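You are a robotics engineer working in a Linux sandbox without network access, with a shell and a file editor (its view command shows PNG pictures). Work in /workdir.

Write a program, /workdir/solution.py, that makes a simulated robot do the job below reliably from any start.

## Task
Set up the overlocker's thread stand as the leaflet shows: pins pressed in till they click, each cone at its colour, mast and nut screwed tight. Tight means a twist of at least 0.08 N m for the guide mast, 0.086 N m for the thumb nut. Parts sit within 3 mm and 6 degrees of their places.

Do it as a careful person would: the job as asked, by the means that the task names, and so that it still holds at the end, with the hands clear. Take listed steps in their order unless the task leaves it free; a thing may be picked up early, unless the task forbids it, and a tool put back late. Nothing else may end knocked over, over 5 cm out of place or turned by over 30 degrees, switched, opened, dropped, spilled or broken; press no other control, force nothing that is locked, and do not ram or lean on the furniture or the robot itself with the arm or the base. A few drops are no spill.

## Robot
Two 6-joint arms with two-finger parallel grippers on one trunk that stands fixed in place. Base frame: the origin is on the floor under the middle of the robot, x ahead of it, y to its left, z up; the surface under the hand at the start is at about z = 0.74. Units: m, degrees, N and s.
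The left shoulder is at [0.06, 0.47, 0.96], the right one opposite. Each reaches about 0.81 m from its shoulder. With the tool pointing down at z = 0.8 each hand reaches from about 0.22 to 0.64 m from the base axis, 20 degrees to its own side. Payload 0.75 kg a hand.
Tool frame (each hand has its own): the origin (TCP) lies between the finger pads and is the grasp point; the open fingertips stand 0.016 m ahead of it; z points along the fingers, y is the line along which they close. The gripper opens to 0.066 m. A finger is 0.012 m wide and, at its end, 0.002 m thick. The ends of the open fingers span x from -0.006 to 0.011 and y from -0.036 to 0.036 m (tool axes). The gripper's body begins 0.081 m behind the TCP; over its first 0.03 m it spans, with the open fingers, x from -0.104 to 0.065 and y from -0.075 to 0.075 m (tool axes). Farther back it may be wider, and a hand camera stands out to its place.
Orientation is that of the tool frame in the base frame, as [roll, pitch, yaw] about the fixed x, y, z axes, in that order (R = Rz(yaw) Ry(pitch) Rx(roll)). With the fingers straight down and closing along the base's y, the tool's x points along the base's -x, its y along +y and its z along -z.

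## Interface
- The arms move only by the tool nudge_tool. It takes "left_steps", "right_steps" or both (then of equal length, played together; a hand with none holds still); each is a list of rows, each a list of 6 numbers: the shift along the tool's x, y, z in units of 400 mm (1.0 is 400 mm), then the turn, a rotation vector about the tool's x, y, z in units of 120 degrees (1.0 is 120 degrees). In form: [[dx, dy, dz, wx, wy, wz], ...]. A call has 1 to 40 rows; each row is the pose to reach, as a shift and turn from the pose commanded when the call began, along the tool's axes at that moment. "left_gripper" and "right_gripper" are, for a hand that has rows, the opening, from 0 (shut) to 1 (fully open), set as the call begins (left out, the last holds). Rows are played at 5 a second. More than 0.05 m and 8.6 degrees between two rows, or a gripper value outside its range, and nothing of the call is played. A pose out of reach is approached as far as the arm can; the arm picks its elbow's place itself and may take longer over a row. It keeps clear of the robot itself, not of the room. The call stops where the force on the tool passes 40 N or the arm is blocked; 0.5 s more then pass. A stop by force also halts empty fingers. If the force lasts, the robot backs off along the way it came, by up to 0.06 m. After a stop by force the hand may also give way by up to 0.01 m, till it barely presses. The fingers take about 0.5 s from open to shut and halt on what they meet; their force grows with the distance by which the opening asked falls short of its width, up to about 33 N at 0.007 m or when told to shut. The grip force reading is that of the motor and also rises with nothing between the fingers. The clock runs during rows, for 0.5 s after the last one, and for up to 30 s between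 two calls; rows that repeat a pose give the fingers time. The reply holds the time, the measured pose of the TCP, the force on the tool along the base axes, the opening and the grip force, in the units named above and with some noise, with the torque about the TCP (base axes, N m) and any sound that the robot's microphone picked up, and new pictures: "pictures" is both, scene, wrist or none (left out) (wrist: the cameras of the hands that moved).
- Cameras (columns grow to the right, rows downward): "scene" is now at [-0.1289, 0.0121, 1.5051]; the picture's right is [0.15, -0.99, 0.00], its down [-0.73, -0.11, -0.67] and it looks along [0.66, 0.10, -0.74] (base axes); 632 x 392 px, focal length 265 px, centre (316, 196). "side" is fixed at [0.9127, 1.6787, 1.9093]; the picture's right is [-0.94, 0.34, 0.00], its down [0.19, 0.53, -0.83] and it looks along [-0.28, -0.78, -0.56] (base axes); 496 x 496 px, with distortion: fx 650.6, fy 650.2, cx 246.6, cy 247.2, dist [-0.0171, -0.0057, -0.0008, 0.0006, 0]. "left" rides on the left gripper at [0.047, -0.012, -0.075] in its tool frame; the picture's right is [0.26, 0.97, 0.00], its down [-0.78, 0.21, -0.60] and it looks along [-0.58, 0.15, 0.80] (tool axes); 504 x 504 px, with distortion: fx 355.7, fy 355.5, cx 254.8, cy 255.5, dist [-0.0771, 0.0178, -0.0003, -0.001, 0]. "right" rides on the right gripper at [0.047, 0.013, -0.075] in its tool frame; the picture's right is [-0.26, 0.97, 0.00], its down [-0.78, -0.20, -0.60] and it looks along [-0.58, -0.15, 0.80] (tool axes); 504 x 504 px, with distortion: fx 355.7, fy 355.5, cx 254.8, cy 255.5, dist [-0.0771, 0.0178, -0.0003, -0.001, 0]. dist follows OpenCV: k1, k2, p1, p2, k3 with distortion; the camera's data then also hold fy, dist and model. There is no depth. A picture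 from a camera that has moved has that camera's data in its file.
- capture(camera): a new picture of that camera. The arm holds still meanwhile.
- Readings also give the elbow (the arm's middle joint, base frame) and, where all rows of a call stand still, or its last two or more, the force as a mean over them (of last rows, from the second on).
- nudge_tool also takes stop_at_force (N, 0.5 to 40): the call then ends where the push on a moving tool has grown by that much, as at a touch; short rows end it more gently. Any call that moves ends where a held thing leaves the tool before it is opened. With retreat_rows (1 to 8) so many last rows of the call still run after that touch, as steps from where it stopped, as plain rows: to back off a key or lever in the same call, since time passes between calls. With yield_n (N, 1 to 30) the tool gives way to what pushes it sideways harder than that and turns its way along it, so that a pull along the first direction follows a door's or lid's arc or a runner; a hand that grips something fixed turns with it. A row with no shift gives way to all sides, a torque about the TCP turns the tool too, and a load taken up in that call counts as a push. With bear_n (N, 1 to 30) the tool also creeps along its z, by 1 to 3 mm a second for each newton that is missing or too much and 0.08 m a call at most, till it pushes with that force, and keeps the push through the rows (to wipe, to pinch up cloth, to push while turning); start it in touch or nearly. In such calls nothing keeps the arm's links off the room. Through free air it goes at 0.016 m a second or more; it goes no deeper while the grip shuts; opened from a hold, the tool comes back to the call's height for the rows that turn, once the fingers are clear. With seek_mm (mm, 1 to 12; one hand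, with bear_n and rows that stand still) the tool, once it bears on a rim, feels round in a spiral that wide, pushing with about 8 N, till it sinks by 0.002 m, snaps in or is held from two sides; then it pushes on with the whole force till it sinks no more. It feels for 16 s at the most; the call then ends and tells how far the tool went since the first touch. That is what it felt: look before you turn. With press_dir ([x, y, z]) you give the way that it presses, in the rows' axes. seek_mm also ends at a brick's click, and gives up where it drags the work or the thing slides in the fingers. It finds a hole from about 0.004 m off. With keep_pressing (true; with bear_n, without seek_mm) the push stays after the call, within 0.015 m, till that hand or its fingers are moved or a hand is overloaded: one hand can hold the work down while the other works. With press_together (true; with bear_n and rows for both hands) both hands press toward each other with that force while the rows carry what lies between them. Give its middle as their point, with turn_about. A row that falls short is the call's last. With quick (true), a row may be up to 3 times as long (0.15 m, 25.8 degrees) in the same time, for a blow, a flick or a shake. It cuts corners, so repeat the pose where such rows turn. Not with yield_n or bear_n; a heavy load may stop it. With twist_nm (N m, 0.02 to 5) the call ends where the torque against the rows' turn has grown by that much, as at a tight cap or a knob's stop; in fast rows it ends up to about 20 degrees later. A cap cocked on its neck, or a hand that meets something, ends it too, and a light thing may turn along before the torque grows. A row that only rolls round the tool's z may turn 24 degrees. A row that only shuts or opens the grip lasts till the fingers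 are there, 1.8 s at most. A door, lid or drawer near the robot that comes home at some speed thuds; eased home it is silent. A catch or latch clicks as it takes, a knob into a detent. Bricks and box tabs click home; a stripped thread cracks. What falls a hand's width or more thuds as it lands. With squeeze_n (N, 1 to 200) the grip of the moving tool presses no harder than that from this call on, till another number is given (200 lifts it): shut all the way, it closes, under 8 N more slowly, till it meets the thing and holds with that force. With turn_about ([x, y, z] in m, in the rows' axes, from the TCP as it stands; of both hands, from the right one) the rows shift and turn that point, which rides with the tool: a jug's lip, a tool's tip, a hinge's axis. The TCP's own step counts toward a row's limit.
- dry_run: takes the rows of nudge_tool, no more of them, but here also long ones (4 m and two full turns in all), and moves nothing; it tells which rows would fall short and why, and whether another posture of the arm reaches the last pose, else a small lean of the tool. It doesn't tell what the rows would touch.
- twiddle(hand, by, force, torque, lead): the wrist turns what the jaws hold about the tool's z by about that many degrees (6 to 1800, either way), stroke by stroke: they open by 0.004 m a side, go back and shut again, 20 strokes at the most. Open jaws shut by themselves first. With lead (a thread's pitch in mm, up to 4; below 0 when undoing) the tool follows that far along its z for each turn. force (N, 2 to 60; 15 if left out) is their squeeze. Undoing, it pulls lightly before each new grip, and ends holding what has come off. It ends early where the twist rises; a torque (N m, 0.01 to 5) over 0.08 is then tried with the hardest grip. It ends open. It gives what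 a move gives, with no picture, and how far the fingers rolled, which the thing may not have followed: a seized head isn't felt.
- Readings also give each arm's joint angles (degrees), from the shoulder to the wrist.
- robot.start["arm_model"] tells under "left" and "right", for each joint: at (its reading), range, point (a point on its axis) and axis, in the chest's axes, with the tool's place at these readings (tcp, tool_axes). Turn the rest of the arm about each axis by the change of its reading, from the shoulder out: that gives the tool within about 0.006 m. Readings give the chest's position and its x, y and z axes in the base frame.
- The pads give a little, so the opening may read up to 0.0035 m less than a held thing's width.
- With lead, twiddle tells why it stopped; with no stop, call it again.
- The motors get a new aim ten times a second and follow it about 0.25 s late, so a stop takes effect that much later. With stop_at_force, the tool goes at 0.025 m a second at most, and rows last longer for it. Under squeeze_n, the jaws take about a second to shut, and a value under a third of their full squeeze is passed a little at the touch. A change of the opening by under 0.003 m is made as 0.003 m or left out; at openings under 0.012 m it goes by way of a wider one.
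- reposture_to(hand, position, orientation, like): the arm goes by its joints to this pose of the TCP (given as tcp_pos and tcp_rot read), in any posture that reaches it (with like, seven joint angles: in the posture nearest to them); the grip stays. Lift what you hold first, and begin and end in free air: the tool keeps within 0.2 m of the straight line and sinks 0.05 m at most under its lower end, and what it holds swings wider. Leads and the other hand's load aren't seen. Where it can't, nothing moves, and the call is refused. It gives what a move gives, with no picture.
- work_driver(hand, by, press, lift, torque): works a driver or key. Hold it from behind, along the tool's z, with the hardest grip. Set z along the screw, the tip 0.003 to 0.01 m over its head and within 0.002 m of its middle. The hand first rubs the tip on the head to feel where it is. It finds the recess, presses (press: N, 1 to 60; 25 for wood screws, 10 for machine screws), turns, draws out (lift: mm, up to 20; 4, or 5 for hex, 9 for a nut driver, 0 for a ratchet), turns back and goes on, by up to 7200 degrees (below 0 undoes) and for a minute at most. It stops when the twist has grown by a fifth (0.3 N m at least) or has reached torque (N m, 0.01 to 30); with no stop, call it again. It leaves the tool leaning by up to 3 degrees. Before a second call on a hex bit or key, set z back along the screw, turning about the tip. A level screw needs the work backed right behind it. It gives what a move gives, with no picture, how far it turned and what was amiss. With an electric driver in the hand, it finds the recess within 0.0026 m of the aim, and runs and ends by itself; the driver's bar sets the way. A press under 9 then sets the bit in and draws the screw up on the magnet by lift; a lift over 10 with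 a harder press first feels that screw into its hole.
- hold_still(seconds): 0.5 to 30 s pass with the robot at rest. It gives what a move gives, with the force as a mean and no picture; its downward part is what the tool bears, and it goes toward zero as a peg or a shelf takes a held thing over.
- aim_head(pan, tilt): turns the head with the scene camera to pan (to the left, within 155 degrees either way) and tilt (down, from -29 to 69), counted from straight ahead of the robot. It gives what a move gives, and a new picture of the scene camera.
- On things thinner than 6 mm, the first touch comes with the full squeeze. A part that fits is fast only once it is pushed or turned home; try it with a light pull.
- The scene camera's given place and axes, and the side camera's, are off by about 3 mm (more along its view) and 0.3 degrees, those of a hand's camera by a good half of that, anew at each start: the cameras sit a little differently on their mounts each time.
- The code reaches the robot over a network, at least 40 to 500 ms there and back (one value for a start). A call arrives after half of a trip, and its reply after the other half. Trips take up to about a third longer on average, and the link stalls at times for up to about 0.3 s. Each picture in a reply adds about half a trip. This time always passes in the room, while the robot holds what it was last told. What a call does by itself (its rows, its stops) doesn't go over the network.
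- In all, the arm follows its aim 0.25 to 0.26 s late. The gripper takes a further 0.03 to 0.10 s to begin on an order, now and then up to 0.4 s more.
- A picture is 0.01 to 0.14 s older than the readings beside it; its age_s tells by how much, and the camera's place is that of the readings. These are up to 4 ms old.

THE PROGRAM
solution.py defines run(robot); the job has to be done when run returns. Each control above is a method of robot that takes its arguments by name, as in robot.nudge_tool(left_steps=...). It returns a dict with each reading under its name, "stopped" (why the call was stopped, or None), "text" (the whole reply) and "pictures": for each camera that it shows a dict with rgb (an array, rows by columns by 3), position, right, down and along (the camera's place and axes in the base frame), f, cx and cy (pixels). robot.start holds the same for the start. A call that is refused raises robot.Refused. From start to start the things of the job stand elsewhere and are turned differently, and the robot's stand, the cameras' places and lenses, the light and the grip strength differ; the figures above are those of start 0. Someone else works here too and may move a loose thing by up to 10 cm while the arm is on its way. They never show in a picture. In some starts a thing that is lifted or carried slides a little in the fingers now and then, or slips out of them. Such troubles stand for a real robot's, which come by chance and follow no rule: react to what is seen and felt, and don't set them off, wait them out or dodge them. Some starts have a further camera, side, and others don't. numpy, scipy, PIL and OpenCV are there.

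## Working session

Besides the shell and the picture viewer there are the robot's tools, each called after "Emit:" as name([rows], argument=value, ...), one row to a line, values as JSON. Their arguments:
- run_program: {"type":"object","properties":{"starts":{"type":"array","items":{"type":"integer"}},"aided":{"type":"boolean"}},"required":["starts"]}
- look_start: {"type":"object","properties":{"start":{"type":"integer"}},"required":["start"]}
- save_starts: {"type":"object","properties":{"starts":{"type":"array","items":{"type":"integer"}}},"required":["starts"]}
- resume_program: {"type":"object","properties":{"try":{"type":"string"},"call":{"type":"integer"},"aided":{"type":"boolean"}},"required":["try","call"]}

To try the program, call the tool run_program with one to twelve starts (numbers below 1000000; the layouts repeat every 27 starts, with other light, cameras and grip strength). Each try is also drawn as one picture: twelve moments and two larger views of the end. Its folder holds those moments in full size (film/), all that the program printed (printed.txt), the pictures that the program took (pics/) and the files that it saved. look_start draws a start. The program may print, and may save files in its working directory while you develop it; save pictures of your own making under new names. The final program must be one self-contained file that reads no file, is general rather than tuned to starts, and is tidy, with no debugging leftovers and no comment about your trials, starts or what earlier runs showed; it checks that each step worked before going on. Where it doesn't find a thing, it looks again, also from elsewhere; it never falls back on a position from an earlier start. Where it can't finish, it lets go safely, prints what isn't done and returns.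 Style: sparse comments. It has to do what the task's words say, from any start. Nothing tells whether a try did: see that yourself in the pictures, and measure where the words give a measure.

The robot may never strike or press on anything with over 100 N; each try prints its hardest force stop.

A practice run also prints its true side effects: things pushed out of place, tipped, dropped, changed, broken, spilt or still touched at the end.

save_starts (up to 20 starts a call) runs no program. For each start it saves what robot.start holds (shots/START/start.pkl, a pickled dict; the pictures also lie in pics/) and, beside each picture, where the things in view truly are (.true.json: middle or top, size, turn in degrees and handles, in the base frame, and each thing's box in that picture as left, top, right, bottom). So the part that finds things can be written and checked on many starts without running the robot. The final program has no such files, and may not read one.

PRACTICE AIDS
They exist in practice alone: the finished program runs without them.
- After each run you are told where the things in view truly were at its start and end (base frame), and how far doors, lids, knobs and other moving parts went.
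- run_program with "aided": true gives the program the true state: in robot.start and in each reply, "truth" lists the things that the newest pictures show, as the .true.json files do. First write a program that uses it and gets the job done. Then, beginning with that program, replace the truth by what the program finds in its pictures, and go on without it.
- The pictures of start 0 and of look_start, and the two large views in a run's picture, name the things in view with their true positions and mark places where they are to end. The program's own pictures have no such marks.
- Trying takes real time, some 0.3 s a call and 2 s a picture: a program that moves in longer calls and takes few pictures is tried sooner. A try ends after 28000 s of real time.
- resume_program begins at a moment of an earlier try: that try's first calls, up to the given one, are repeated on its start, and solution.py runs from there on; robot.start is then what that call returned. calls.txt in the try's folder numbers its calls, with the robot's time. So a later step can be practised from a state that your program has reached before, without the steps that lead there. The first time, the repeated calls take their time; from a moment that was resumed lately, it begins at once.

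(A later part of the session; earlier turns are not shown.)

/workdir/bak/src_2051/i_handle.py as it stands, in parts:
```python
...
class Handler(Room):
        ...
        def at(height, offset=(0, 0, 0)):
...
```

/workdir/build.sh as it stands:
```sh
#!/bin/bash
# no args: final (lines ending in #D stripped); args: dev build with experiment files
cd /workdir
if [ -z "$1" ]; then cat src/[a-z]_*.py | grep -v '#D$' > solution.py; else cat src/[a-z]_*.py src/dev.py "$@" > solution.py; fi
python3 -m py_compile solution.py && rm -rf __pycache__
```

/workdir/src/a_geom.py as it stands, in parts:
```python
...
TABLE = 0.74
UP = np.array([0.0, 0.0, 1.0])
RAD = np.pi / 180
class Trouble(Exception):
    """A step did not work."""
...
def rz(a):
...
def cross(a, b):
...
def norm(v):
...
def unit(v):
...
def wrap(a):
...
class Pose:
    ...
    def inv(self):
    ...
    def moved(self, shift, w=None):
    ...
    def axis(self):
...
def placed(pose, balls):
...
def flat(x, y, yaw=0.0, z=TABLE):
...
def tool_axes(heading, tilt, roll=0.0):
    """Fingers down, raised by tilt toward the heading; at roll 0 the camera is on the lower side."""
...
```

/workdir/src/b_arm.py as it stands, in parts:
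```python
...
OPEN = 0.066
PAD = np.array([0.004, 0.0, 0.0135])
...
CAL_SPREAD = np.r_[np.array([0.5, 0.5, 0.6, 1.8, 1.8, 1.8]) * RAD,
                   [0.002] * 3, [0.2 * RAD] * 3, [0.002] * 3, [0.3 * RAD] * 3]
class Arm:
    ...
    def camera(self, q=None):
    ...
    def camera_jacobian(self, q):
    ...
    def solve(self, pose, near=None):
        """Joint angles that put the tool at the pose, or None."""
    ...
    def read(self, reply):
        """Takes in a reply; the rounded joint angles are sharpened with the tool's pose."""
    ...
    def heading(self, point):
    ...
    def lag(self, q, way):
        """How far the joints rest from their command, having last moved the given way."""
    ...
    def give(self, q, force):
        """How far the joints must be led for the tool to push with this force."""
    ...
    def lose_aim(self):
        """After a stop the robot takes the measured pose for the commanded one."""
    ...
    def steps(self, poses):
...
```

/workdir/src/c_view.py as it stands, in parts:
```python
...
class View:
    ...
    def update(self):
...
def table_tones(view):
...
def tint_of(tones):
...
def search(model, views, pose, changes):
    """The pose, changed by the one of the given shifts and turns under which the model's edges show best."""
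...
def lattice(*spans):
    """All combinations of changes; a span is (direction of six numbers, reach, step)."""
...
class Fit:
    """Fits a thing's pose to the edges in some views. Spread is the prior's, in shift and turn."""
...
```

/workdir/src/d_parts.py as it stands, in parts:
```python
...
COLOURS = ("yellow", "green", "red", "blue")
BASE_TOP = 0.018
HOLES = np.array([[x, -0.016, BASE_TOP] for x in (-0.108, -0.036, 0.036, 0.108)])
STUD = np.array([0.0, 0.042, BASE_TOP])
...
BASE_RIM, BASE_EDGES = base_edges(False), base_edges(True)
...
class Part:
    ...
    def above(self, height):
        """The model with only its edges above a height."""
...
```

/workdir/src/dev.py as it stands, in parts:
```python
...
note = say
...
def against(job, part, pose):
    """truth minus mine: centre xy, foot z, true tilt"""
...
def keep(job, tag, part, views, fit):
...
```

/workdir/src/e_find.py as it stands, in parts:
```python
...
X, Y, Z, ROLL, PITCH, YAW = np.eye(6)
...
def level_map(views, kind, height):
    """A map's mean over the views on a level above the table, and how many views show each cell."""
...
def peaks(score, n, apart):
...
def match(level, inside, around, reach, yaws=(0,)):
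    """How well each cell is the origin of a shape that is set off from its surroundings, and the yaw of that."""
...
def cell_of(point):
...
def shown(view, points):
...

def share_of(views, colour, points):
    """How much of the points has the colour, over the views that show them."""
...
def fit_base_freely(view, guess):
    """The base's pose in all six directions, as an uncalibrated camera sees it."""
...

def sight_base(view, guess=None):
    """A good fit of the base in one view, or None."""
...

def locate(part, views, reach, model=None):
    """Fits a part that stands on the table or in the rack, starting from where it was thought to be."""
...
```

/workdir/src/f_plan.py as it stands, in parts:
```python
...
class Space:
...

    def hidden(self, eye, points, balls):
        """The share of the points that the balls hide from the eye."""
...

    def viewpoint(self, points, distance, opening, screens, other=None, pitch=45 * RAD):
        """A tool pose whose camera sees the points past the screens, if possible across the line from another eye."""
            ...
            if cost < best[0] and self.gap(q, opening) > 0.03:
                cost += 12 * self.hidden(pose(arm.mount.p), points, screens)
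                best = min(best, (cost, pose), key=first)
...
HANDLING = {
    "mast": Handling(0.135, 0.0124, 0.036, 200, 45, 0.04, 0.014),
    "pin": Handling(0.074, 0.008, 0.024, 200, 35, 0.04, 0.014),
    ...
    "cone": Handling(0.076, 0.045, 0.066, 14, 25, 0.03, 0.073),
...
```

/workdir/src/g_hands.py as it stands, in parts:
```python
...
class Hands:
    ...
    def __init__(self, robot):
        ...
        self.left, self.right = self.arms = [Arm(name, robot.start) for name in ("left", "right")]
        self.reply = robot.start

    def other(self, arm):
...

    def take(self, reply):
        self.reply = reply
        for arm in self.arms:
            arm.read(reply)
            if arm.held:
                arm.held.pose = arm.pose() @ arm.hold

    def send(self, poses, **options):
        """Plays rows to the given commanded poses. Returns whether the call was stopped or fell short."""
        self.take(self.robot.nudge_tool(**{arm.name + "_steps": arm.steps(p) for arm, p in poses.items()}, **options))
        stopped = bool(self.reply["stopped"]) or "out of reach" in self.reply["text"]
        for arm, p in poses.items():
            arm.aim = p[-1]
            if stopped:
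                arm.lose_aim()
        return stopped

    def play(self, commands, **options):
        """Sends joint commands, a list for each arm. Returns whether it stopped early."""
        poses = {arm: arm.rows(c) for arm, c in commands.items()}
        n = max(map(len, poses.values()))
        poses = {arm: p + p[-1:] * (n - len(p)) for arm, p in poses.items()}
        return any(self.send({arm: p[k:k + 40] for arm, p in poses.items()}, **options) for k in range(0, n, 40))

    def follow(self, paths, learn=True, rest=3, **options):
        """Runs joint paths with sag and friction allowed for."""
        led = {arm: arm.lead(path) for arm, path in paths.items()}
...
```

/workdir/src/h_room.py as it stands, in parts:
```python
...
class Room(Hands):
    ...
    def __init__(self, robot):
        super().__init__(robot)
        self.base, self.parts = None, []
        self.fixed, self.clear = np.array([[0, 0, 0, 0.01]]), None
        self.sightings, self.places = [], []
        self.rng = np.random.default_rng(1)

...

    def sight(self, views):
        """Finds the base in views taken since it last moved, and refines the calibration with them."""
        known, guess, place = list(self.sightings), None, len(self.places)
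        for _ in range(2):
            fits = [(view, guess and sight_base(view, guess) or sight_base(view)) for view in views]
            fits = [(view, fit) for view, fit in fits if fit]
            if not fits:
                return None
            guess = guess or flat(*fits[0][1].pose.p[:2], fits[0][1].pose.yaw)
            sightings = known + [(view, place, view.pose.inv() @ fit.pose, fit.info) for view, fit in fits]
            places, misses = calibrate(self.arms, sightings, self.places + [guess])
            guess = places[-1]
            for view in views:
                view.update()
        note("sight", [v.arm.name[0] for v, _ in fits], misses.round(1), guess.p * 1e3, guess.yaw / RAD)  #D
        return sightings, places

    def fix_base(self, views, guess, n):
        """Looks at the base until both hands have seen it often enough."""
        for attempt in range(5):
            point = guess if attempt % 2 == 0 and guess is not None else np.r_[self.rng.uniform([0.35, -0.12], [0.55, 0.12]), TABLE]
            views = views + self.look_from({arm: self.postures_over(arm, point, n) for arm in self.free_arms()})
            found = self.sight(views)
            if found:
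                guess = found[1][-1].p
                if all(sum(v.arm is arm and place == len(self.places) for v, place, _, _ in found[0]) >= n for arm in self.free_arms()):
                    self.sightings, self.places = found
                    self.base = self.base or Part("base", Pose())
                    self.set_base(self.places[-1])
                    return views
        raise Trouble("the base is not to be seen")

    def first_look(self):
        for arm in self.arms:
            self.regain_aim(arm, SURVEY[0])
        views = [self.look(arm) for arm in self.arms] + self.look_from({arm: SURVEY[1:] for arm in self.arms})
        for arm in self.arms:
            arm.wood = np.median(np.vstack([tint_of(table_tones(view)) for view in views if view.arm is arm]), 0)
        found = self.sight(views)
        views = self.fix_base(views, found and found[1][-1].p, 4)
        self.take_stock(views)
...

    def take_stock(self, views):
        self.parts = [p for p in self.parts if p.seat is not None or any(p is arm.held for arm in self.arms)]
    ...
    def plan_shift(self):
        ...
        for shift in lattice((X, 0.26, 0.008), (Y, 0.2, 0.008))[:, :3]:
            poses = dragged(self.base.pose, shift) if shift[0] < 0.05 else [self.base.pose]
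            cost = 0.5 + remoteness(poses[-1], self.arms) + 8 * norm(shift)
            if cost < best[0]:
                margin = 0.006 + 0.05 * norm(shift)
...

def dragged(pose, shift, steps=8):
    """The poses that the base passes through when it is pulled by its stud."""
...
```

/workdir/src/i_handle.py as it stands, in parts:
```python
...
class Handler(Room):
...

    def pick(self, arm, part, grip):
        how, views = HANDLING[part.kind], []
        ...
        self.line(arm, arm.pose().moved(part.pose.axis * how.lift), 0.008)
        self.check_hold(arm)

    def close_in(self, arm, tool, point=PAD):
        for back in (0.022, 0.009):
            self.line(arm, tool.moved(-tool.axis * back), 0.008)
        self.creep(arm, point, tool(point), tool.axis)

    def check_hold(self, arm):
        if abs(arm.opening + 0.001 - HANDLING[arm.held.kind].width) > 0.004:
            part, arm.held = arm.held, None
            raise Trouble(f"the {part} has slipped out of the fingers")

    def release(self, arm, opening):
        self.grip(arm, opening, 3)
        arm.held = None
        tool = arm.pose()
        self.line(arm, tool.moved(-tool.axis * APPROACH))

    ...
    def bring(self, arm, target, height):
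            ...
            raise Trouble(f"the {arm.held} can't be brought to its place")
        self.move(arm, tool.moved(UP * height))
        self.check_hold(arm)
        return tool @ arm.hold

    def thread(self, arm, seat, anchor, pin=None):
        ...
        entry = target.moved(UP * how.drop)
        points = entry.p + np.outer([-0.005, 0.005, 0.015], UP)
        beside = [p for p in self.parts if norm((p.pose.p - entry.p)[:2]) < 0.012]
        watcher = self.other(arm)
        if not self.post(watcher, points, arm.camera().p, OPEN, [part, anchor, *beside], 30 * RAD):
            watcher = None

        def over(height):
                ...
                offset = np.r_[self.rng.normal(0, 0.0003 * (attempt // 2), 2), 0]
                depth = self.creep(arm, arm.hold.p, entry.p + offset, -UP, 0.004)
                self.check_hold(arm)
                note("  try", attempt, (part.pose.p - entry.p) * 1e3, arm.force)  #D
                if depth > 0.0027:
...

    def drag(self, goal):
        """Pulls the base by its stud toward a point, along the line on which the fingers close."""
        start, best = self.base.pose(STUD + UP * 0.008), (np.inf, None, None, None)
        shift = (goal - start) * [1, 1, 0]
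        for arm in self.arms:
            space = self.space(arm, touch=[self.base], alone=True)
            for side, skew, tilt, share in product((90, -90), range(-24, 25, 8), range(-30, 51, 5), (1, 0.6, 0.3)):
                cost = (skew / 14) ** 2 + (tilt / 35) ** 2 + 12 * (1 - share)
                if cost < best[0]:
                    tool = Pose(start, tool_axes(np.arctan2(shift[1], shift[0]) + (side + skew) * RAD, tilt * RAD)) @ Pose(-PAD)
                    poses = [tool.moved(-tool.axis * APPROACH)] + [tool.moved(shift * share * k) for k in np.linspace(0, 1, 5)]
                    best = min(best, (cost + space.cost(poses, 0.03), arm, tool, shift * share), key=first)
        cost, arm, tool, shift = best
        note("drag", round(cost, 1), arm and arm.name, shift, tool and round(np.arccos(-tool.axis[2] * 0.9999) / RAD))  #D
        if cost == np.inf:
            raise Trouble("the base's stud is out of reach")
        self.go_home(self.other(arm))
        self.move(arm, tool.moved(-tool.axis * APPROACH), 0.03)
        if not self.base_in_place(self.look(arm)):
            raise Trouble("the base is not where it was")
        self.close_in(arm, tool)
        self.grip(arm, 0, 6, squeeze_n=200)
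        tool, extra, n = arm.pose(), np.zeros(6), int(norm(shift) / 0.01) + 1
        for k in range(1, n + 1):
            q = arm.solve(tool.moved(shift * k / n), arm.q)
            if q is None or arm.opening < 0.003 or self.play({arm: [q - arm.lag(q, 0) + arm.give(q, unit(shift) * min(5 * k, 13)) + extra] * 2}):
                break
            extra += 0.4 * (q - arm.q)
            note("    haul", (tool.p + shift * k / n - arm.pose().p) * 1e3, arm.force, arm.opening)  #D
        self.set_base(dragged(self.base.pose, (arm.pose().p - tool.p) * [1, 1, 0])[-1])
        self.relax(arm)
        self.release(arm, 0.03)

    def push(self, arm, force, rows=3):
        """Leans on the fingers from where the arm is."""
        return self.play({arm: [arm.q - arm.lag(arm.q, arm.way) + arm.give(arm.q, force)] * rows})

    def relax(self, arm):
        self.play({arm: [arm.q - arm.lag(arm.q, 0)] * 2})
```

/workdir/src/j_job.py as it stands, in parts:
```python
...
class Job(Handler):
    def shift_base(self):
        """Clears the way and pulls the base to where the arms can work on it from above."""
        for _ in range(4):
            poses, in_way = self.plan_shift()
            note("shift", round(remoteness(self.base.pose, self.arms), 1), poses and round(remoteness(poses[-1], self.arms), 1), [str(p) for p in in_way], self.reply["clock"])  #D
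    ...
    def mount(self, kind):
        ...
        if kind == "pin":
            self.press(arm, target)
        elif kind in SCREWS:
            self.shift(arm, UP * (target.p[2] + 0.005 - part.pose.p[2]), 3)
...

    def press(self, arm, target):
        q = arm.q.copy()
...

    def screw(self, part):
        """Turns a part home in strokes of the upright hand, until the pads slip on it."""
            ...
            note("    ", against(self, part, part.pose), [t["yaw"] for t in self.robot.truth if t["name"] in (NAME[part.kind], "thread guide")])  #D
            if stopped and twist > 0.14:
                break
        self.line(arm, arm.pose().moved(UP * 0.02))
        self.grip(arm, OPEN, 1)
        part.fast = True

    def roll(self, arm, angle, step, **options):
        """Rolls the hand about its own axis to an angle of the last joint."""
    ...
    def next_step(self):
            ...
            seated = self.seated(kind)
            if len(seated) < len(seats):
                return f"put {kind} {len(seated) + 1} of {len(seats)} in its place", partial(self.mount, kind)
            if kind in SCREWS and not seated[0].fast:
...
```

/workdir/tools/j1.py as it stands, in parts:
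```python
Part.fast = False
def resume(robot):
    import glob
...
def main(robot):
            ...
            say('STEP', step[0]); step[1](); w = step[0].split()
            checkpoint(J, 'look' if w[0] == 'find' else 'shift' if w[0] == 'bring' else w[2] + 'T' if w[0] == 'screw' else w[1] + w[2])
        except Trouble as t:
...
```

```bash
cd /workdir && python3 - <<'EOF'
import re
def sub(f, a, b, n=1):
    s = open(f).read()
    assert s.count(a) >= 1, (f, a[:60])
    open(f, 'w').write(s.replace(a, b, n))
def cut(f, a, b, new):
    s = open(f).read(); i = s.index(a); j = s.index(b, i) if b else len(s)
    open(f, 'w').write(s[:i] + new + s[j:])

# hidden as a function
cut('src/f_plan.py', '    def hidden(self, eye', '    def viewpoint', '')
sub('src/f_plan.py', 'self.hidden(pose(arm.mount.p), points, screens)', 'hidden(pose(arm.mount.p), points, screens).mean()')
sub('src/e_find.py', 'def share_of(', '''def hidden(eye, points, balls):
    """Which of the points the balls hide from the eye."""
    ways, to = unit(points - eye), balls[:, :3] - eye
    along = ways @ to.T
    off = (to ** 2).sum(1) - along ** 2
    return ((off < (balls[:, 3] + 0.002) ** 2) & (along > 0) & (along < norm(points - eye)[:, None] - 0.008)).any(1)


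def share_of(''')
cut('src/e_find.py', 'def sight_base(', 'def locate(', '''def base_guesses(views):
    def out(x, y):
        return np.maximum(abs(x) - 0.15, abs(y) - 0.06)
    score, yaws = match(level_map(views, "plastic", BASE_TOP)[0], lambda x, y: out(x, y) < -0.005,
                        lambda x, y: abs(out(x, y) - 0.015) < 0.01, 0.19, np.arange(0, 180, 6) * RAD)
    return [flat(*p[:2], yaws[cell_of(p)] + half) for s, p in peaks(score, 2, 0.1) if s > 0.2 for half in (0, np.pi)]


def sight_base(view, guess=None):
    """A good fit of the bare base in one view, or None."""
    for pose in [guess] if guess else base_guesses([view]):
        if shown(view, pose(BASE_EDGES[:, :3])).mean() > 0.5:
            fit = fit_base_freely(view, pose)
            labels = [share_of([view], c, fit.pose([hole - Y[:3] * 0.038])) for c, hole in zip(COLOURS, HOLES)]
            if fit.count > 110 and fit.share > 0.8 and sum(labels) > 1.5:
                return fit
    return None


def calibrate(arms, sightings, base):
    """Fits both arms' errors and the base's pose to sightings (view, base in the camera, information)."""
    prior = 1 / np.r_[CAL_SPREAD, CAL_SPREAD, 0.05, 0.05, 0.3] ** 2
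    floor = np.diag(np.r_[[0.0002] * 3, [0.04 * RAD] * 3] ** 2)
    for round_ in range(8):
        H, g = np.diag(prior), -prior * np.r_[arms[0].cal, arms[1].cal, 0, 0, 0]
        for view, relative, info in sightings:
            view.update()
            seen = view.pose @ relative
            Jc = view.arm.camera_jacobian(view.q)
            Jc[:3] += cross(Jc[3:].T, seen.p - view.pose.p).T
            J = np.zeros((6, len(prior)))
            k = 18 * arms.index(view.arm)
            J[:, k:k + 18] = Jc
            J[[0, 1, 5], [36, 37, 38]] = -1
            miss = seen.to(base)
            W = np.linalg.inv((0.3 ** 2 * np.linalg.inv(info + np.eye(6)) + floor) * max(1, norm(relative.p) / 0.5) ** 4)
            W /= 1 + (miss @ W @ miss / 24 if round_ > 2 else 0)
            H += J.T @ W @ J
            g += J.T @ W @ miss
        d = np.linalg.solve(H, g)
        arms[0].cal, arms[1].cal = arms[0].cal + d[:18], arms[1].cal + d[18:36]
        base = base.moved(np.r_[d[36:38], 0], UP * d[38])
    return base


''')

cut('src/h_room.py', '    def sight(self, views):', '    def take_stock(', '''    def sight(self, views):
        """Calibrates the arms on the base. Returns its pose, and how often the less lucky hand has seen it."""
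        pose, fits = None, []
        for _ in range(2):
            fits = [(view, pose and sight_base(view, pose) or sight_base(view)) for view in views]
            fits = [(view, fit) for view, fit in fits if fit]
            if fits:
                pose = calibrate(self.arms, [(view, view.pose.inv() @ fit.pose, fit.info) for view, fit in fits],
                                 pose or flat(*fits[0][1].pose.p[:2], fits[0][1].pose.yaw))
                for view in views:
                    view.update()
        note("sight", "".join(v.arm.name[0] for v, _ in fits), pose and (pose.p * 1e3, pose.yaw / RAD))  #D
        return pose, min(sum(view.arm is arm for view, _ in fits) for arm in self.arms)

    def first_look(self):
        for arm in self.arms:
            self.regain_aim(arm, SURVEY[0])
        views = [self.look(arm) for arm in self.arms] + self.look_from({arm: SURVEY[1:] for arm in self.arms})
        for arm in self.arms:
            arm.wood = np.median(np.vstack([tint_of(table_tones(view)) for view in views if view.arm is arm]), 0)
        pose = self.sight(views)[0]
        for _ in range(4):
            point = pose.p if pose else np.r_[self.rng.uniform([0.35, -0.12], [0.55, 0.12]), TABLE]
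            views += self.look_from({arm: self.postures_over(arm, point, 4) for arm in self.arms})
            pose, count = self.sight(views)
            if count >= 4:
                self.base = Part("base", pose)
                self.take_stock(views)
                return self.map_table(views)
        raise Trouble("the base is not to be seen")

    def unhidden(self, part):
        """The part's model without the edges that other things hide."""
        balls = placed(part.pose.inv(), self.balls(part, *[arm.held for arm in self.arms]))

        def model(eye):
            kind, edges = part.model(eye)
            return kind, edges[~hidden(eye, edges[:, :3], balls)]
        return model

    def find_base(self, views=()):
        """Finds the base again, with all that is on it. Returns the views."""
        self.rise()
        views = list(views)
        for n in (1 if views else 2, 2, 3):
            views += self.look_from({arm: self.postures_over(arm, self.base.pose.p, n) for arm in self.free_arms()})
            near = sorted(views, key=lambda view: -shown(view, self.base.pose(BASE_RIM[:, :3])).mean() + norm(view.pose.p - self.base.pose.p))[:4]
            guesses = [self.base.pose] + [g for g in base_guesses(views) if abs(wrap(g.yaw - self.base.pose.yaw)) < np.pi / 2]
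            model, spread = self.unhidden(self.base), np.array([0.03, 0.03, 0, 0, 0, 0.2])
            fit = max((Fit(model, near, guess, spread, (16, 8, 4, 2.5)) for guess in guesses), key=lambda fit: fit.count)
            note("  base found", fit.count, round(fit.share, 2), self.base.pose.to(fit.pose)[[0, 1, 5]] * [1e3, 1e3, 1 / RAD])  #D
            if fit.count > 80 and fit.share > 0.4:
                self.set_base(fit.pose)
                return views
        raise Trouble("the base is not to be seen")

    def look_round(self):
        """Finds everything anew."""
        self.rise()
        self.take_stock(self.find_base(self.look_from({arm: SURVEY for arm in self.free_arms()})))

''')
sub('src/h_room.py', "        self.sightings, self.places = [], []\n", "")

cut('src/i_handle.py', '    def drag(self, goal):', '    def relax(', '''    def drag(self, goal):
        """Pulls the base by its stud toward a point. An arm can only draw it in, more or less toward its shoulder."""
        start, best = self.base.pose(STUD + UP * 0.008), (np.inf, None, None, None)
        shift = (goal - start) * [1, 1, 0]
        for arm in self.arms:
            space = self.space(arm, touch=[self.base], alone=True)
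            for share, skew, tilt in product((1, 0.6, 0.3), range(-90, 91, 15), range(-30, 51, 5)):
                slant = np.arccos(-unit(shift) @ rz(arm.heading(start + shift * share))[:, 0] * 0.999) / RAD
                tool = Pose(start, tool_axes(arm.heading(start) + skew * RAD, tilt * RAD)) @ Pose(-PAD)
                cost = (slant / 45) ** 4 + (tilt / 35) ** 2 + 3 * (1 - (tool.R[:, 1] @ unit(shift)) ** 2) + 12 * (1 - share)
                if cost < best[0] and slant < 68:
                    poses = [tool.moved(-tool.axis * APPROACH)] + [tool.moved(shift * share * k) for k in np.linspace(0, 1.05, 5)]
                    best = min(best, (cost + space.cost(poses, 0.03), arm, tool, shift * share), key=first)
        cost, arm, tool, shift = best
        note("drag", round(cost, 1), arm and arm.name, shift, tool and round(np.arccos(-tool.axis[2] * 0.9999) / RAD))  #D
        if cost == np.inf:
            raise Trouble("the base's stud is out of reach")
        self.go_home(self.other(arm))
        self.move(arm, tool.moved(-tool.axis * APPROACH), 0.03)
        if not self.base_in_place(self.look(arm)):
            raise Trouble("the base is not where it was")
        self.close_in(arm, tool)
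        self.grip(arm, 0, 6, squeeze_n=200)
        tool = arm.pose()
        self.haul(arm, shift)
        self.set_base(dragged(self.base.pose, (arm.pose().p - tool.p) * [1, 1, 0])[-1])
        self.relax(arm)
        self.release(arm, 0.03)

    def haul(self, arm, shift):
        """Draws the hand in steadily, with the soft waist led ahead as far as keeps the hand on its line."""
        tool, way, q = arm.pose(), unit(shift), arm.q
        across, n = cross(way, UP), int(norm(shift) / 0.009) + 1
        lead = -4.2 * RAD * arm.side * (way @ rz(arm.heading(tool.p))[:, 1])
        for shares in np.linspace(0, 1, 8 * n + 1)[1:].reshape(n, 8):
            path = [arm.solve(tool.moved((shift + 0.005 * way) * share - 0.004 * UP), q) for share in shares]
            if any(q is None for q in path) or self.play({arm: [q - arm.lag(q, 0) + lead * np.eye(6)[0] for q in path]}):
                break
            q, off = path[-1], (arm.pose().p - tool.p) @ across
            note("    haul", round((arm.pose().p - tool.p) @ way * 1e3), round(off * 1e3), round(lead / RAD, 1), arm.force, arm.opening)  #D
            if abs(off) > 0.015 or arm.opening < 0.003:
                break
            lead = np.clip(lead + 1.2 * arm.side * off, -4.6 * RAD, 4.6 * RAD)

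''')

# losing a part
sub('src/i_handle.py', '''    def check_hold(self, arm):
        if abs(arm.opening + 0.001 - HANDLING[arm.held.kind].width) > 0.004:
            part, arm.held = arm.held, None
            raise Trouble(f"the {part} has slipped out of the fingers")

''', '')
sub('src/i_handle.py', '''0.008)
        self.check_hold(arm)

    def close_in''', '''0.008)

    def close_in''')
sub('src/i_handle.py', '''        self.move(arm, tool.moved(UP * height))
        self.check_hold(arm)
''', '''        self.move(arm, tool.moved(UP * height))
''')
sub('src/i_handle.py', '''-UP, 0.004)
                self.check_hold(arm)
''', '''-UP, 0.004)
''')
sub('src/i_handle.py', '''        self.grip(arm, opening, 3)
        arm.held = None
''', '''        arm.held = None
        self.grip(arm, opening, 3)
''')
cut('src/g_hands.py', '    def take(self, reply):', '    def play(', '''    def take(self, reply):
        self.reply = reply
        self.snaps += "snap" in reply["text"]
        for arm in self.arms:
            arm.read(reply)
            if arm.held:
                arm.held.pose = arm.pose() @ arm.hold

    def send(self, poses, **options):
        """Plays rows to the given commanded poses. Returns whether the call was stopped or fell short."""
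        self.take(self.robot.nudge_tool(**{arm.name + "_steps": arm.steps(p) for arm, p in poses.items()}, **options))
        stopped = bool(self.reply["stopped"]) or "out of reach" in self.reply["text"]
        for arm, p in poses.items():
            arm.aim = p[-1]
            if stopped:
                arm.lose_aim()
        if "left the tool" in self.reply["text"] and any(arm.held for arm in poses):
            self.take(self.robot.hold_still(seconds=1.5))
        for arm in self.arms:
            if arm.held and arm.opening < 0.45 * HANDLING[arm.held.kind].width:
                part, arm.held = arm.held, None
                self.parts.remove(part)
                raise Trouble(f"the {part} has slipped out of the fingers")
        return stopped

''')
sub('src/g_hands.py', "        self.reply = robot.start\n", "        self.reply, self.snaps, self.parts = robot.start, 0, []\n")
sub('src/h_room.py', "        self.base, self.parts = None, []\n", "        self.base = None\n")

cut('src/j_job.py', '    def press(self, arm, target):', '    def screw(', '''    def press(self, arm, forces):
        """Bears down harder and harder. Returns whether something clicked."""
        q, snaps = arm.q.copy(), self.snaps
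        for force in forces:
            stopped = self.play({arm: [q - arm.lag(q, arm.way) + arm.give(q, -UP * force)] * 3})
            sunk = arm.pose(q).p - arm.pose().p
            note("  press", force, -sunk * 1e3, arm.force)  #D
            if stopped or self.snaps > snaps or sunk[2] > 0.012:
                break
        self.relax(arm)
        return self.snaps > snaps

    def tamp(self, pin):
        """Presses a pin home from above with the fingertips, when it is too tight for the pads' friction."""
        top, options = pin.pose(UP * 0.09), []
        for arm in self.arms:
            space = self.space(arm, touch=[pin], alone=True)
            for skew, tilt in product(range(-90, 91, 15), range(0, 51, 5)):
                tip = np.array([0.004 + min(tilt, 10) * 0.0003, 0, 0.0158])
                tool = Pose(top, tool_axes(arm.heading(top) + skew * RAD, tilt * RAD)) @ Pose(-tip)
                options.append((space.cost([tool, tool.moved(UP * 0.025)], 0.004) + (tilt / 15) ** 2, arm, tool, tip))
        cost, arm, tool, tip = min(options, key=first)
        note("tamp", round(cost, 1), arm.name, round(np.arccos(-tool.axis[2] * 0.9999) / RAD))  #D
        if cost == np.inf:
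            raise Trouble("the pin is out of reach")
        self.go_home(self.other(arm))
        self.move(arm, tool.moved(UP * 0.025), 0.002)
        views = self.look_both(arm, self.post_watcher(arm, top, [pin]), self.base)
        model, upright = pin.above(0.03), Pose(pin.pose.p, self.base.pose.R)
        guess = search(model, views, upright, lattice((ROLL, 0.06, 0.008), (PITCH, 0.06, 0.008), (Z, 0.008, 0.002)))[0]
        fit = Fit(model, views, guess, np.array([0.0003, 0.0003, 0.003, 0.03, 0.03, 0.03]), (3, 2.5))
        note("  top", fit.count, round(fit.share, 2), (fit.pose(UP * 0.09) - top) * 1e3, against(self, pin, fit.pose))  #D
        keep(self, "top", pin, views, fit)  #D
        seen = (fit.pose if fit.count > 12 else upright)(UP * 0.09)
        self.line(arm, tool.moved(seen - top + UP * 0.012), 0.008)
        self.creep(arm, tip, seen + UP * 0.001, -UP)
        pin.fast = self.press(arm, range(4, 29, 3)) or abs(arm.pose()(tip)[2] - top[2]) < 0.0015
        note("  tamped", (arm.pose()(tip) - top) * 1e3, pin.fast)  #D
        self.line(arm, arm.pose().moved(UP * 0.03))
        if not pin.fast:
            raise Trouble("the pin has not clicked")

''')
sub('src/j_job.py', "            self.press(arm, target)\n", "            part.fast = self.press(arm, range(3, 19, 3))\n")
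sub('src/j_job.py', '''            if len(seated) < len(seats):
''', '''            for part in seated.values():
                if kind == "pin" and not part.fast:
                    return f"press pin {len(seated)} home", partial(self.tamp, part)
            if len(seated) < len(seats):
''')
sub('src/i_handle.py', '''        points = entry.p + np.outer([-0.005, 0.005, 0.015], UP)
        beside = [p for p in self.parts if norm((p.pose.p - entry.p)[:2]) < 0.012]
        watcher = self.other(arm)
        if not self.post(watcher, points, arm.camera().p, OPEN, [part, anchor, *beside], 30 * RAD):
            watcher = None
''', '''        watcher = self.post_watcher(arm, entry.p, [part, anchor])
''')
sub('src/i_handle.py', '''    def pick(self, arm''', '''    def post_watcher(self, arm, point, without):
        """Lets the other hand watch a point that the arm works at. Returns that hand, or None."""
        beside = [p for p in self.parts if norm((p.pose.p - point)[:2]) < 0.012]
        points, watcher = point + np.outer([-0.005, 0.005, 0.015], UP), self.other(arm)
        return watcher if self.post(watcher, points, arm.camera().p, OPEN, without + beside, 30 * RAD) else None

    def pick(self, arm''')
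sub('src/j_job.py', '''            if stopped and twist > 0.14:
                break
''', '''            part.fast = stopped and twist > 0.14
            if part.fast:
                break
''')
sub('src/j_job.py', '''        self.grip(arm, OPEN, 1)
        part.fast = True
''', '''        self.grip(arm, OPEN, 1)
        if not part.fast:
            raise Trouble(f"the {part} does not get tight")
''')
sub('src/j_job.py', "for _ in range(4):\n            poses", "for _ in range(6):\n            poses")
sub('tools/j1.py', "w[2] + 'T' if w[0] == 'screw' else", "w[2] + 'T' if w[0] == 'screw' else 'tamp' + w[2] if w[0] == 'press' else")
sub('src/dev.py', "Part.fast = False", "Part.fast = False\nHands.snaps = 0")
EOF
grep -n "across = \|lead + 1.2" src/*.py; cat tools/sim.py | head -70
```

```text
src/c_view.py:165:        across = np.c_[t[:, 1] ** 2 - t[:, 0] ** 2, -2 * t[:, 0] * t[:, 1]]
src/e_find.py:144:            across = np.stack([t[..., 1] ** 2 - t[..., 0] ** 2, -2 * t[..., 0] * t[..., 1]], -1)
src/g_hands.py:75:                across = rz(arm.heading(goal))[:, 1]
src/i_handle.py:237:            lead = np.clip(lead + 1.2 * arm.side * off, -4.6 * RAD, 4.6 * RAD)
"""kinematic dry run of the whole job: sim.py layouts.."""
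import sys; sys.path.insert(0,'/workdir/tools')
from rooms import *
class F:
    def __init__(s,p): s.pose=p; s.share=1; s.count=99
LOG=[]
def nt(*a):
    if a[0] in('fetch','aside','drag','shift'): LOG.append(a)
off.note=nt; off.keep=lambda *a:None; off.against=lambda *a:''; off.locate=lambda part,*a,**k:F(part.pose)
off.Arm.lag=lambda s,q,w:np.zeros(6); off.Arm.give=lambda s,q,f:np.zeros(6)
class Dry(Job):
    def upd(s):
        for a in s.arms:
            if a.held: a.held.pose=a.pose()@a.hold
    def play(s,commands,**o):
        for a,c in commands.items():
            a.q=c[-1].copy(); s.reply['clock']+=len(c)*.2+.7
            if a.name+'_gripper' in o: a.opening=o[a.name+'_gripper']*OPEN
            s.maxq=max(s.maxq,max(q[2] for q in c))
        s.upd()
    def follow(s,paths,learn=True,rest=3,**o): return s.play(paths,**o)
    def shift(s,arm,by,rows=2):
        q=arm.solve(arm.pose().moved(by),arm.q)
        if q is None: raise Trouble('reach in shift')
        s.play({arm:[q]})
    def grip(s,arm,width,wait=4,**o): arm.opening=width or s.width
    def look(s,arm): return None
    def look_both(s,arm,w,a):
        if w is None and a is not None and arm.held and not s.aside: s.blind.append(arm.held.kind)
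        return []
    def measure_hold(s,*a): pass
    def measure_lean(s,arm,pin,views): return pin.pose
    def base_in_place(s,v): return True
    def find_base(s): s.rise()
    def pick(s,arm,part,grip): s.width=HANDLING[part.kind].width; LOG.append(('pick',arm.name[0],round(np.arccos(-grip.axis[2]*.9999)/RAD))); super().pick(arm,part,grip)
    def drag(s,g): s.width=.006; super().drag(g)
    def roll(s,arm,angle,step,**o): arm.q[5]=-arm.side*angle; return True
def go(n):
    J=room(n); J.__class__=Dry; J.reply={'clock':0,'text':'snap','stopped':None,'left_moment':[0,0,1],'right_moment':[0,0,1],'left_grasp_force':0,'right_grasp_force':0}; J.maxq=0; J.blind=[]; J.aside=False
    class Rb: truth=[]
    J.robot=Rb
    for a in J.arms: a.opening=OPEN; a.held=None
    LOG.clear(); err=''; t=time.time()
    try: whole(J)
    except Trouble as e: err='!! '+str(e)+' @'+'/'.join(f.name for f in traceback.extract_tb(e.__traceback__)[2:])
    out=[]
    for l in LOG:
        if l[0]=='fetch': out.append(f'{l[1][0]}{min(l[3]):.0f}')
        elif l[0]=='pick': out[-1]+=f'{l[1]}{l[2]}'
        elif l[0]=='aside': out.append(f'A{l[1].kind[0]}{l[2]:.0f}')
        elif l[0]=='drag': out.append(f'D{l[1]:.0f}{l[2] and l[2][0]}{norm(l[3] if l[3] is not None else [0])*100:.0f}cm')
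    P=J.base.pose
    print(n,'%.2f/%.2f'%tuple(norm((P(STUD)-a.shoulder)[:2]) for a in J.arms),' '.join(out),J.blind or '',err,'%.0fs'%(time.time()-t),flush=True)
    return J
def whole(J):
    J.shift_base()
    for kind,seats in SEATS.items():
        for _ in seats: J.mount(kind)
        if kind in SCREWS: J.screw(J.seated(kind)[0])
    J.rise()
if __name__=='__main__':
    for n in sys.argv[1:]: go(int(n))Traceback (most recent call last):
  File "<stdin>", line 312, in <module>
  File "<stdin>", line 4, in sub
AssertionError: ('src/dev.py', 'Part.fast = False')
```

```bash
cd /workdir && python3 - <<'EOF'
s=open('tools/j1.py').read()
s=s.replace("Part.fast = False","Part.fast = False\nHands.snaps = 0").replace("w[2] + 'T' if w[0] == 'screw' else 'tamp'","w[2] + 'T' if w[0] == 'screw' else 'tamp'")
open('tools/j1.py','w').write(s)
s=open('tools/sim.py').read()
s=s.replace("    def roll(s,","    def press(s,arm,f): return True\n    def haul(s,arm,shift): s.play({arm:[arm.solve(arm.pose().moved(shift),arm.q)]})\n    def roll(s,")
open('tools/sim.py','w').write(s)
EOF
grep -n "tamp" tools/j1.py | head -2; cat > /tmp/sub.py <<'EOF'
def sub(f, a, b, n=1):
    f = '/workdir/' + f; s = open(f).read()
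    assert s.count(a) >= 1, (f, a[:70])
    open(f, 'w').write(s.replace(a, b, n))
def cut(f, a, b, new):
    f = '/workdir/' + f; s = open(f).read(); i = s.index(a); j = s.index(b, i) if b else len(s)
    open(f, 'w').write(s[:i] + new + s[j:])
EOF
cp /tmp/sub.py tools/sub.py; cat tools/off.py tools/simall.sh; cat > tools/e43.py <<'EOF'
_press = Job.press
def press(self, arm, forces):
    if arm.held and len(self.seated('pin')) in (0, 3): forces = [2]
    return _press(self, arm, forces)
Job.press = press
EOF
./build.sh tools/j1.py tools/e43.py; cat > /tmp/s2.py <<'EOF'
import sys; sys.path.insert(0,'/workdir/tools')
import sim
from sim import *
def whole(J): J.shift_base(); LOG.append(('fetch','r',0,[remoteness(J.base.pose,J.arms)]))
sim.whole=whole
for n in sys.argv[1:]: go(int(n))
EOF
(python3 /tmp/s2.py $(seq 0 13) > /tmp/o1 2>&1 & python3 /tmp/s2.py $(seq 14 26) > /tmp/o2 2>&1; wait); cat /tmp/o1 /tmp/o2
```

```text
38:            checkpoint(J, 'look' if w[0] == 'find' else 'shift' if w[0] == 'bring' else w[2] + 'T' if w[0] == 'screw' else 'tamp' + w[2] if w[0] == 'press' else w[1] + w[2])
"""offline: from off import * gives the program's names"""
import glob,os,sys,pickle
sys.path.insert(0,'/workdir/tools')
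os.makedirs('/tmp/off',exist_ok=True); _c=os.getcwd(); os.chdir('/tmp/off')
for _f in sorted(glob.glob('/workdir/src/[a-z]_*.py'))+['/workdir/src/dev.py']:
    exec(compile(open(_f).read(),_f,'exec'))
os.chdir(_c); _out=sys.stdout
from mont import mont
from tab import truth
def use(*fs):
    for f in fs: exec(compile(open(f).read(),f,'exec'),globals())
    return globals()
class Replay:
    class Refused(Exception): pass
    def __init__(s,run): s.L=pickle.load(open(f'/workdir/runs/{run}/log.pkl','rb')); s.start=s.L[0]['reply']; s.n=0
    def __getattr__(s,name):
        def g(**kw):
            s.n+=1; assert s.L[s.n]['call']==name,(s.n,name,s.L[s.n]['call']); return s.L[s.n]['reply']
        return g
def grid(v,o,ex,ey,nx,ny,res,major=0.01):
    """rectified view on a plane with a grid; centre at o"""
    gx,gy=np.meshgrid(np.arange(-nx,nx)*res,-np.arange(-ny,ny)*res)
    u=v.project(np.array(o)+gx[...,None]*ex+gy[...,None]*ey).astype(np.float32)
    im=cv2.remap(v.rgb[:,:,::-1],u[...,0],u[...,1],cv2.INTER_CUBIC)
    m=int(round(major/res))
    im[ny%m::m,::4]=(255,160,0); im[::4,nx%m::m]=(255,160,0); im[ny,::2]=(0,255,0); im[::2,nx]=(0,255,0)
    return im
def overlay(v,model,pose,scale=2,im=None,col=(255,0,255)):
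    if im is None: im=cv2.resize(v.rgb[:,:,::-1],None,fx=scale,fy=scale,interpolation=cv2.INTER_CUBIC)
    for kind,e in [model(pose.inv()(v.pose.p))]:
        for u in v.project(pose(e[:,:3])): cv2.circle(im,tuple(np.round((u+.5)*scale-.5).astype(int).tolist()),1,col,-1)
    return im
def gam(im,g=.55): return (255*(im/255.)**g).astype(np.uint8)
def elev(v,p,nx,ny,res,major=.01):
    d=unit(np.r_[(np.array(p)-v.pose.p)[:2],0]); return grid(v,p,cross(d,UP),UP,nx,ny,res,major)
export OMP_NUM_THREADS=1 OPENBLAS_NUM_THREADS=1; cd /workdir
python3 tools/sim.py 0 1 2 3 4 5 6 7 8 9 10 11 12 13 > /tmp/s1.txt 2>&1 &
python3 tools/sim.py 14 15 16 17 18 19 20 21 22 23 24 25 26 > /tmp/s2.txt 2>&1; wait; cat /tmp/s1.txt /tmp/s2.txt
0 0.49/0.71 D0l6cm r0   1s
1 0.58/0.50 Ah4l5 Ah5l25 An0r5 D11l16cm r6   18s
2 0.49/0.71 Ah0l15 D2l12cm r0   4s
3 0.56/0.61 Ah0r15 Ah0r5 D6l13cm r19   22s
4 0.49/0.66 Ah0l15 Ah1l5 D1l12cm r0   12s
5 0.49/0.69 D0l6cm r0   1s
6 0.49/0.60 Ah0l15 D8l20cm r0   10s
7 0.49/0.67 D6l18cm r0   1s
8 0.74/0.57 Ah3r15 DinfNone0cm  !! the base's stud is out of reach @shift_base/drag/drag 1s
9 0.51/0.67 Ah0l5 Ah0l15 Ah4r15 D6l19cm r2   13s
10 0.48/0.67 Ah3l5 Ah0r15 D3l15cm r0   16s
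11 0.50/0.65 Ah0l5 D7l18cm r1   11s
12 0.49/0.71 Ah0l5 D3l16cm r0   11s
13 0.65/0.53 Ah2r15 D5r13cm r13   18s
14 0.48/0.65 Ah2r15 Ah0l15 Ah0l5 D6l20cm r0   16s
15 0.49/0.62 Ah0l5 Ah1l25 Ah0l15 D2l12cm r0   27s
16 0.48/0.70 D1l12cm r0   1s
17 0.49/0.70 D3l12cm r0   1s
18 0.49/0.69 D0l5cm r0   1s
19 0.53/0.50 Ah12l5 Ah0r15 Ah0r5 Ah1r5 D11r16cm D3l12cm r3   25s
20 0.49/0.70 D0l3cm r0   1s
21 0.50/0.59 Ah6r15 D6l18cm r0   2s
22 0.57/0.49 An0r5 D1r12cm r0   10s
23 0.51/0.49 Ah0r15 Ah7l15 D9r15cm D6l13cm r0   9s
24 0.48/0.74 Ah0l15 Ah0l5 D2l12cm r0   12s
25 0.49/0.69 r0   1s
26 0.49/0.70 Ah0l15 D2l12cm r0   8s
```

```bash
cd /workdir && cat > /tmp/p.py <<'EOF'
import sys; sys.path.insert(0,'/workdir/tools')
from sim import *
for n in (8,3,13):
    J=room(n); poses,w=J.plan_shift(); s=J.base.pose(STUD); sh=poses[-1](STUD)-s
    print(n,s,sh,J.base.pose.yaw/RAD,remoteness(poses[-1],J.arms),[(round(np.arccos(-unit(sh)@rz(a.heading(s+sh))[:,0])/RAD),round(norm((s-a.shoulder)[:2]),3)) for a in J.arms])
ims=[draw(room(n)) for n in (8,3,13)] if 0 else None
EOF
python3 /tmp/p.py; cat tools/rooms.py | head -50
```

```text
8 [ 0.51 -0.12  0.76] [-0.1  0.2  0. ] -90.53198999100348 4.264726264273373 [(14, np.float64(0.743)), (120, np.float64(0.569))]
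3 [ 0.53 -0.02  0.76] [-0.12  0.06  0.  ] 8.497285200565253 18.687535086200832 [(26, np.float64(0.681)), (80, np.float64(0.648))]
13 [ 0.54 -0.05  0.76] [-0.13 -0.02  0.  ] -157.5459626161806 12.732253203945728 [(68, np.float64(0.707)), (38, np.float64(0.637))]
import sys; sys.path.insert(0,'/workdir/tools')
from off import *
import off; off.note=lambda *a:None
KIND={v:k for k,v in NAME.items()}
def room(s):
    fs=sorted(f for f in glob.glob('/workdir/runs/*/ck_look.pkl') if int(f.split('_start')[1].split('/')[0])%27==s and f>'/workdir/runs/027')
    if fs or os.path.exists(f'/tmp/room{s}.pkl'):
        r=load(fs[-1] if fs else f'/tmp/room{s}.pkl'); r.__class__=Job
        for a in r.arms: a.q=HOME.copy()
        r.real=True; return r
    class R_: start=pickle.load(open(f'/workdir/shots/{s}/start.pkl','rb'))
    r=Job(R_); r.real=False; cols=list(COLOURS); np.random.default_rng(s).shuffle(cols)
    for a in r.arms: a.q=HOME.copy()
    r.clear=(GRID[...,0]>0.18)&(GRID[...,0]<0.68); fixed=[]
    for t in truth(s):
        k=KIND[t['name']]; P=flat(*t['centre'][:2],t['yaw']*RAD,t['foot_top_z'][0])
        if k=='base': r.base=Part(k,P); continue
        if k=='guide': P=P@Pose((0,0.027,t['centre'][2]-0.006-P.p[2]))
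        p=Part(k,P,cols.pop() if k=='cone' else None); r.parts.append(p)
        if k in('pin','mast'):
            r.clear&=norm((GRID-P.p)[...,:2])>0.038; fixed.append(np.c_[circle(P.p*[1,1,0]+UP*(TABLE+.014),.022,8)[:,:3],np.full(8,.014)])
        if k=='guide':
            for b in p.balls(): r.clear&=norm((GRID-b[:3])[...,:2])>0.016
    r.fixed=np.vstack(fixed); return r
def draw(r,poses=(),way=(),S=2.2,txt=''):
    im=cv2.resize(np.dstack([r.clear*220]*3).astype(np.uint8),None,fx=S,fy=S,interpolation=cv2.INTER_NEAREST)
    def px(p): return ((np.array(p)[...,:2]-GRID[0,0,:2])/CELL*S)[...,::-1].round().astype(np.int32)
    box=np.array([(-.15,-.06,0),(.15,-.06,0),(.15,.06,0),(-.15,.06,0)])
    for P,c in [(r.base.pose,(0,0,0))]+[(P,(255,0,0)) for P in poses[-1:]]:
        cv2.polylines(im,[px(P(box))],True,c,1); cv2.circle(im,tuple(px(P(STUD)).tolist()),3,c,-1)
    for p in r.loose():
        if p.kind in STANDING: cv2.circle(im,tuple(px(p.pose.p).tolist()),int(RADIUS[p.kind]/CELL*S),{'holder':(80,80,80),'cone':(0,160,0),'nut':(0,120,255)}[p.kind],-1 if p not in way else 2)
    for a in r.arms: cv2.circle(im,tuple(px(a.shoulder).tolist()),int(0.49/CELL*S),(0,0,255),1)
    im=np.ascontiguousarray(im[::-1,::-1][int(30*S):,int(25*S):-int(45*S)]); cv2.putText(im,txt,(5,20),0,.6,(0,0,255),2); return im
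```

```bash
cd /workdir && python3 - <<'EOF'
import sys; sys.path.insert(0,'/workdir/tools')
from sub import *
sub('src/h_room.py', '''            poses = dragged(self.base.pose, shift) if shift[0] < 0.05 else [self.base.pose]
            cost = 0.5 + remoteness(poses[-1], self.arms) + 8 * norm(shift)
''', '''            effort = min(pull_cost(arm, self.base.pose(STUD), shift) for arm in self.arms)
            poses = dragged(self.base.pose, shift) if effort < best[0] else [self.base.pose]
            cost = 0.5 + remoteness(poses[-1], self.arms) + 8 * norm(shift) + 0.5 * effort
''')
sub('src/h_room.py', '''def dragged(''', '''def pull_cost(arm, stud, shift):
    """An arm can only draw the base in, more or less toward its shoulder."""
    slant = np.arccos(-0.999 * unit(shift) @ rz(arm.heading(stud + shift))[:, 0]) / RAD
    return (slant / 45) ** 4 if slant < 66 and norm((stud - arm.shoulder)[:2]) < 0.715 else np.inf


def dragged(''')
sub('src/i_handle.py', '''                slant = np.arccos(-unit(shift) @ rz(arm.heading(start + shift * share))[:, 0] * 0.999) / RAD
''', '')
sub('src/i_handle.py', '''cost = (slant / 45) ** 4 + (tilt / 35) ** 2 + 3 * (1 - (tool.R[:, 1] @ unit(shift)) ** 2) + 12 * (1 - share)
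                if cost < best[0] and slant < 68:''', '''cost = pull_cost(arm, start, shift * share) + (tilt / 35) ** 2 - 3 * (tool.R[:, 1] @ unit(shift)) ** 2 + 15 - 12 * share
                if cost < best[0]:''')
sub('src/i_handle.py', '''"""Pulls the base by its stud toward a point. An arm can only draw it in, more or less toward its shoulder."""''', '''"""Pulls the base by its stud toward a point, if possible along the line on which the fingers close."""''')
EOF
(python3 /tmp/s2.py $(seq 0 13) > /tmp/o1 2>&1 & python3 /tmp/s2.py $(seq 14 26) > /tmp/o2 2>&1; wait); cat /tmp/o1 /tmp/o2
```

```text
0 0.49/0.71 D0l6cm r0   1s
1 0.58/0.50 Ah2l5 Ah5l25 An0r5 D4r12cm Ah0l5 D3l6cm r4   23s
2 0.49/0.71 Ah0l15 D2l12cm r0   4s
3 0.56/0.61 Ah0r15 Ah0r5 D6l13cm r19   21s
4 0.50/0.68 Ah0l15 D1l10cm r1   7s
5 0.49/0.69 D0l6cm r0   1s
6 0.49/0.60 Ah0l15 D8l20cm r0   10s
7 0.49/0.67 D6l18cm r0   1s
8 0.49/0.69 Ah4r35 Ah5l25 D4r15cm Ah0l15 Ah0l15 D4l19cm D1l3cm r0   10s
9 0.51/0.67 Ah0l5 Ah0l15 Ah4r15 D6l19cm r2   14s
10 0.48/0.68 Ah2l5 Ah0r15 D3l15cm r0   17s
11 0.50/0.65 Ah0l5 D7l18cm r1   11s
12 0.49/0.71 Ah0l5 D3l16cm r0   11s
13 0.65/0.53 Ah2r15 D5r13cm r13   20s
14 0.48/0.65 Ah2r15 Ah0l15 Ah0l5 D6l20cm r0   15s
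15 0.49/0.62 Ah0l5 Ah1l25 Ah0l15 D2l12cm r0   26s
16 0.48/0.70 D1l12cm r0   1s
17 0.49/0.60 Ah1r15 D1l9cm r0   3s
18 0.49/0.69 D0l5cm r0   1s
19 0.50/0.54 Ah6l5 Ah0r15 Ah0r5 Ah1r5 Ac0r15 D6r26cm Ah3l25 D1l8cm r1   28s
20 0.49/0.70 D0l3cm r0   1s
21 0.50/0.59 Ah6r15 D6l18cm r0   3s
22 0.57/0.49 An0r5 D1r12cm r0   10s
23 0.49/0.56 Ah0r15 Ah7l15 D9r15cm Ah3l5 D1l10cm r0   10s
24 0.48/0.74 Ah0l15 Ah0l5 D2l12cm r0   12s
25 0.49/0.69 r0   0s
26 0.49/0.70 Ah0l15 D2l12cm r0   9s
```

```bash
cd /workdir && ./build.sh tools/j1.py tools/e43.py && cp -r src bak/src_039
```

```text
(no output)
```

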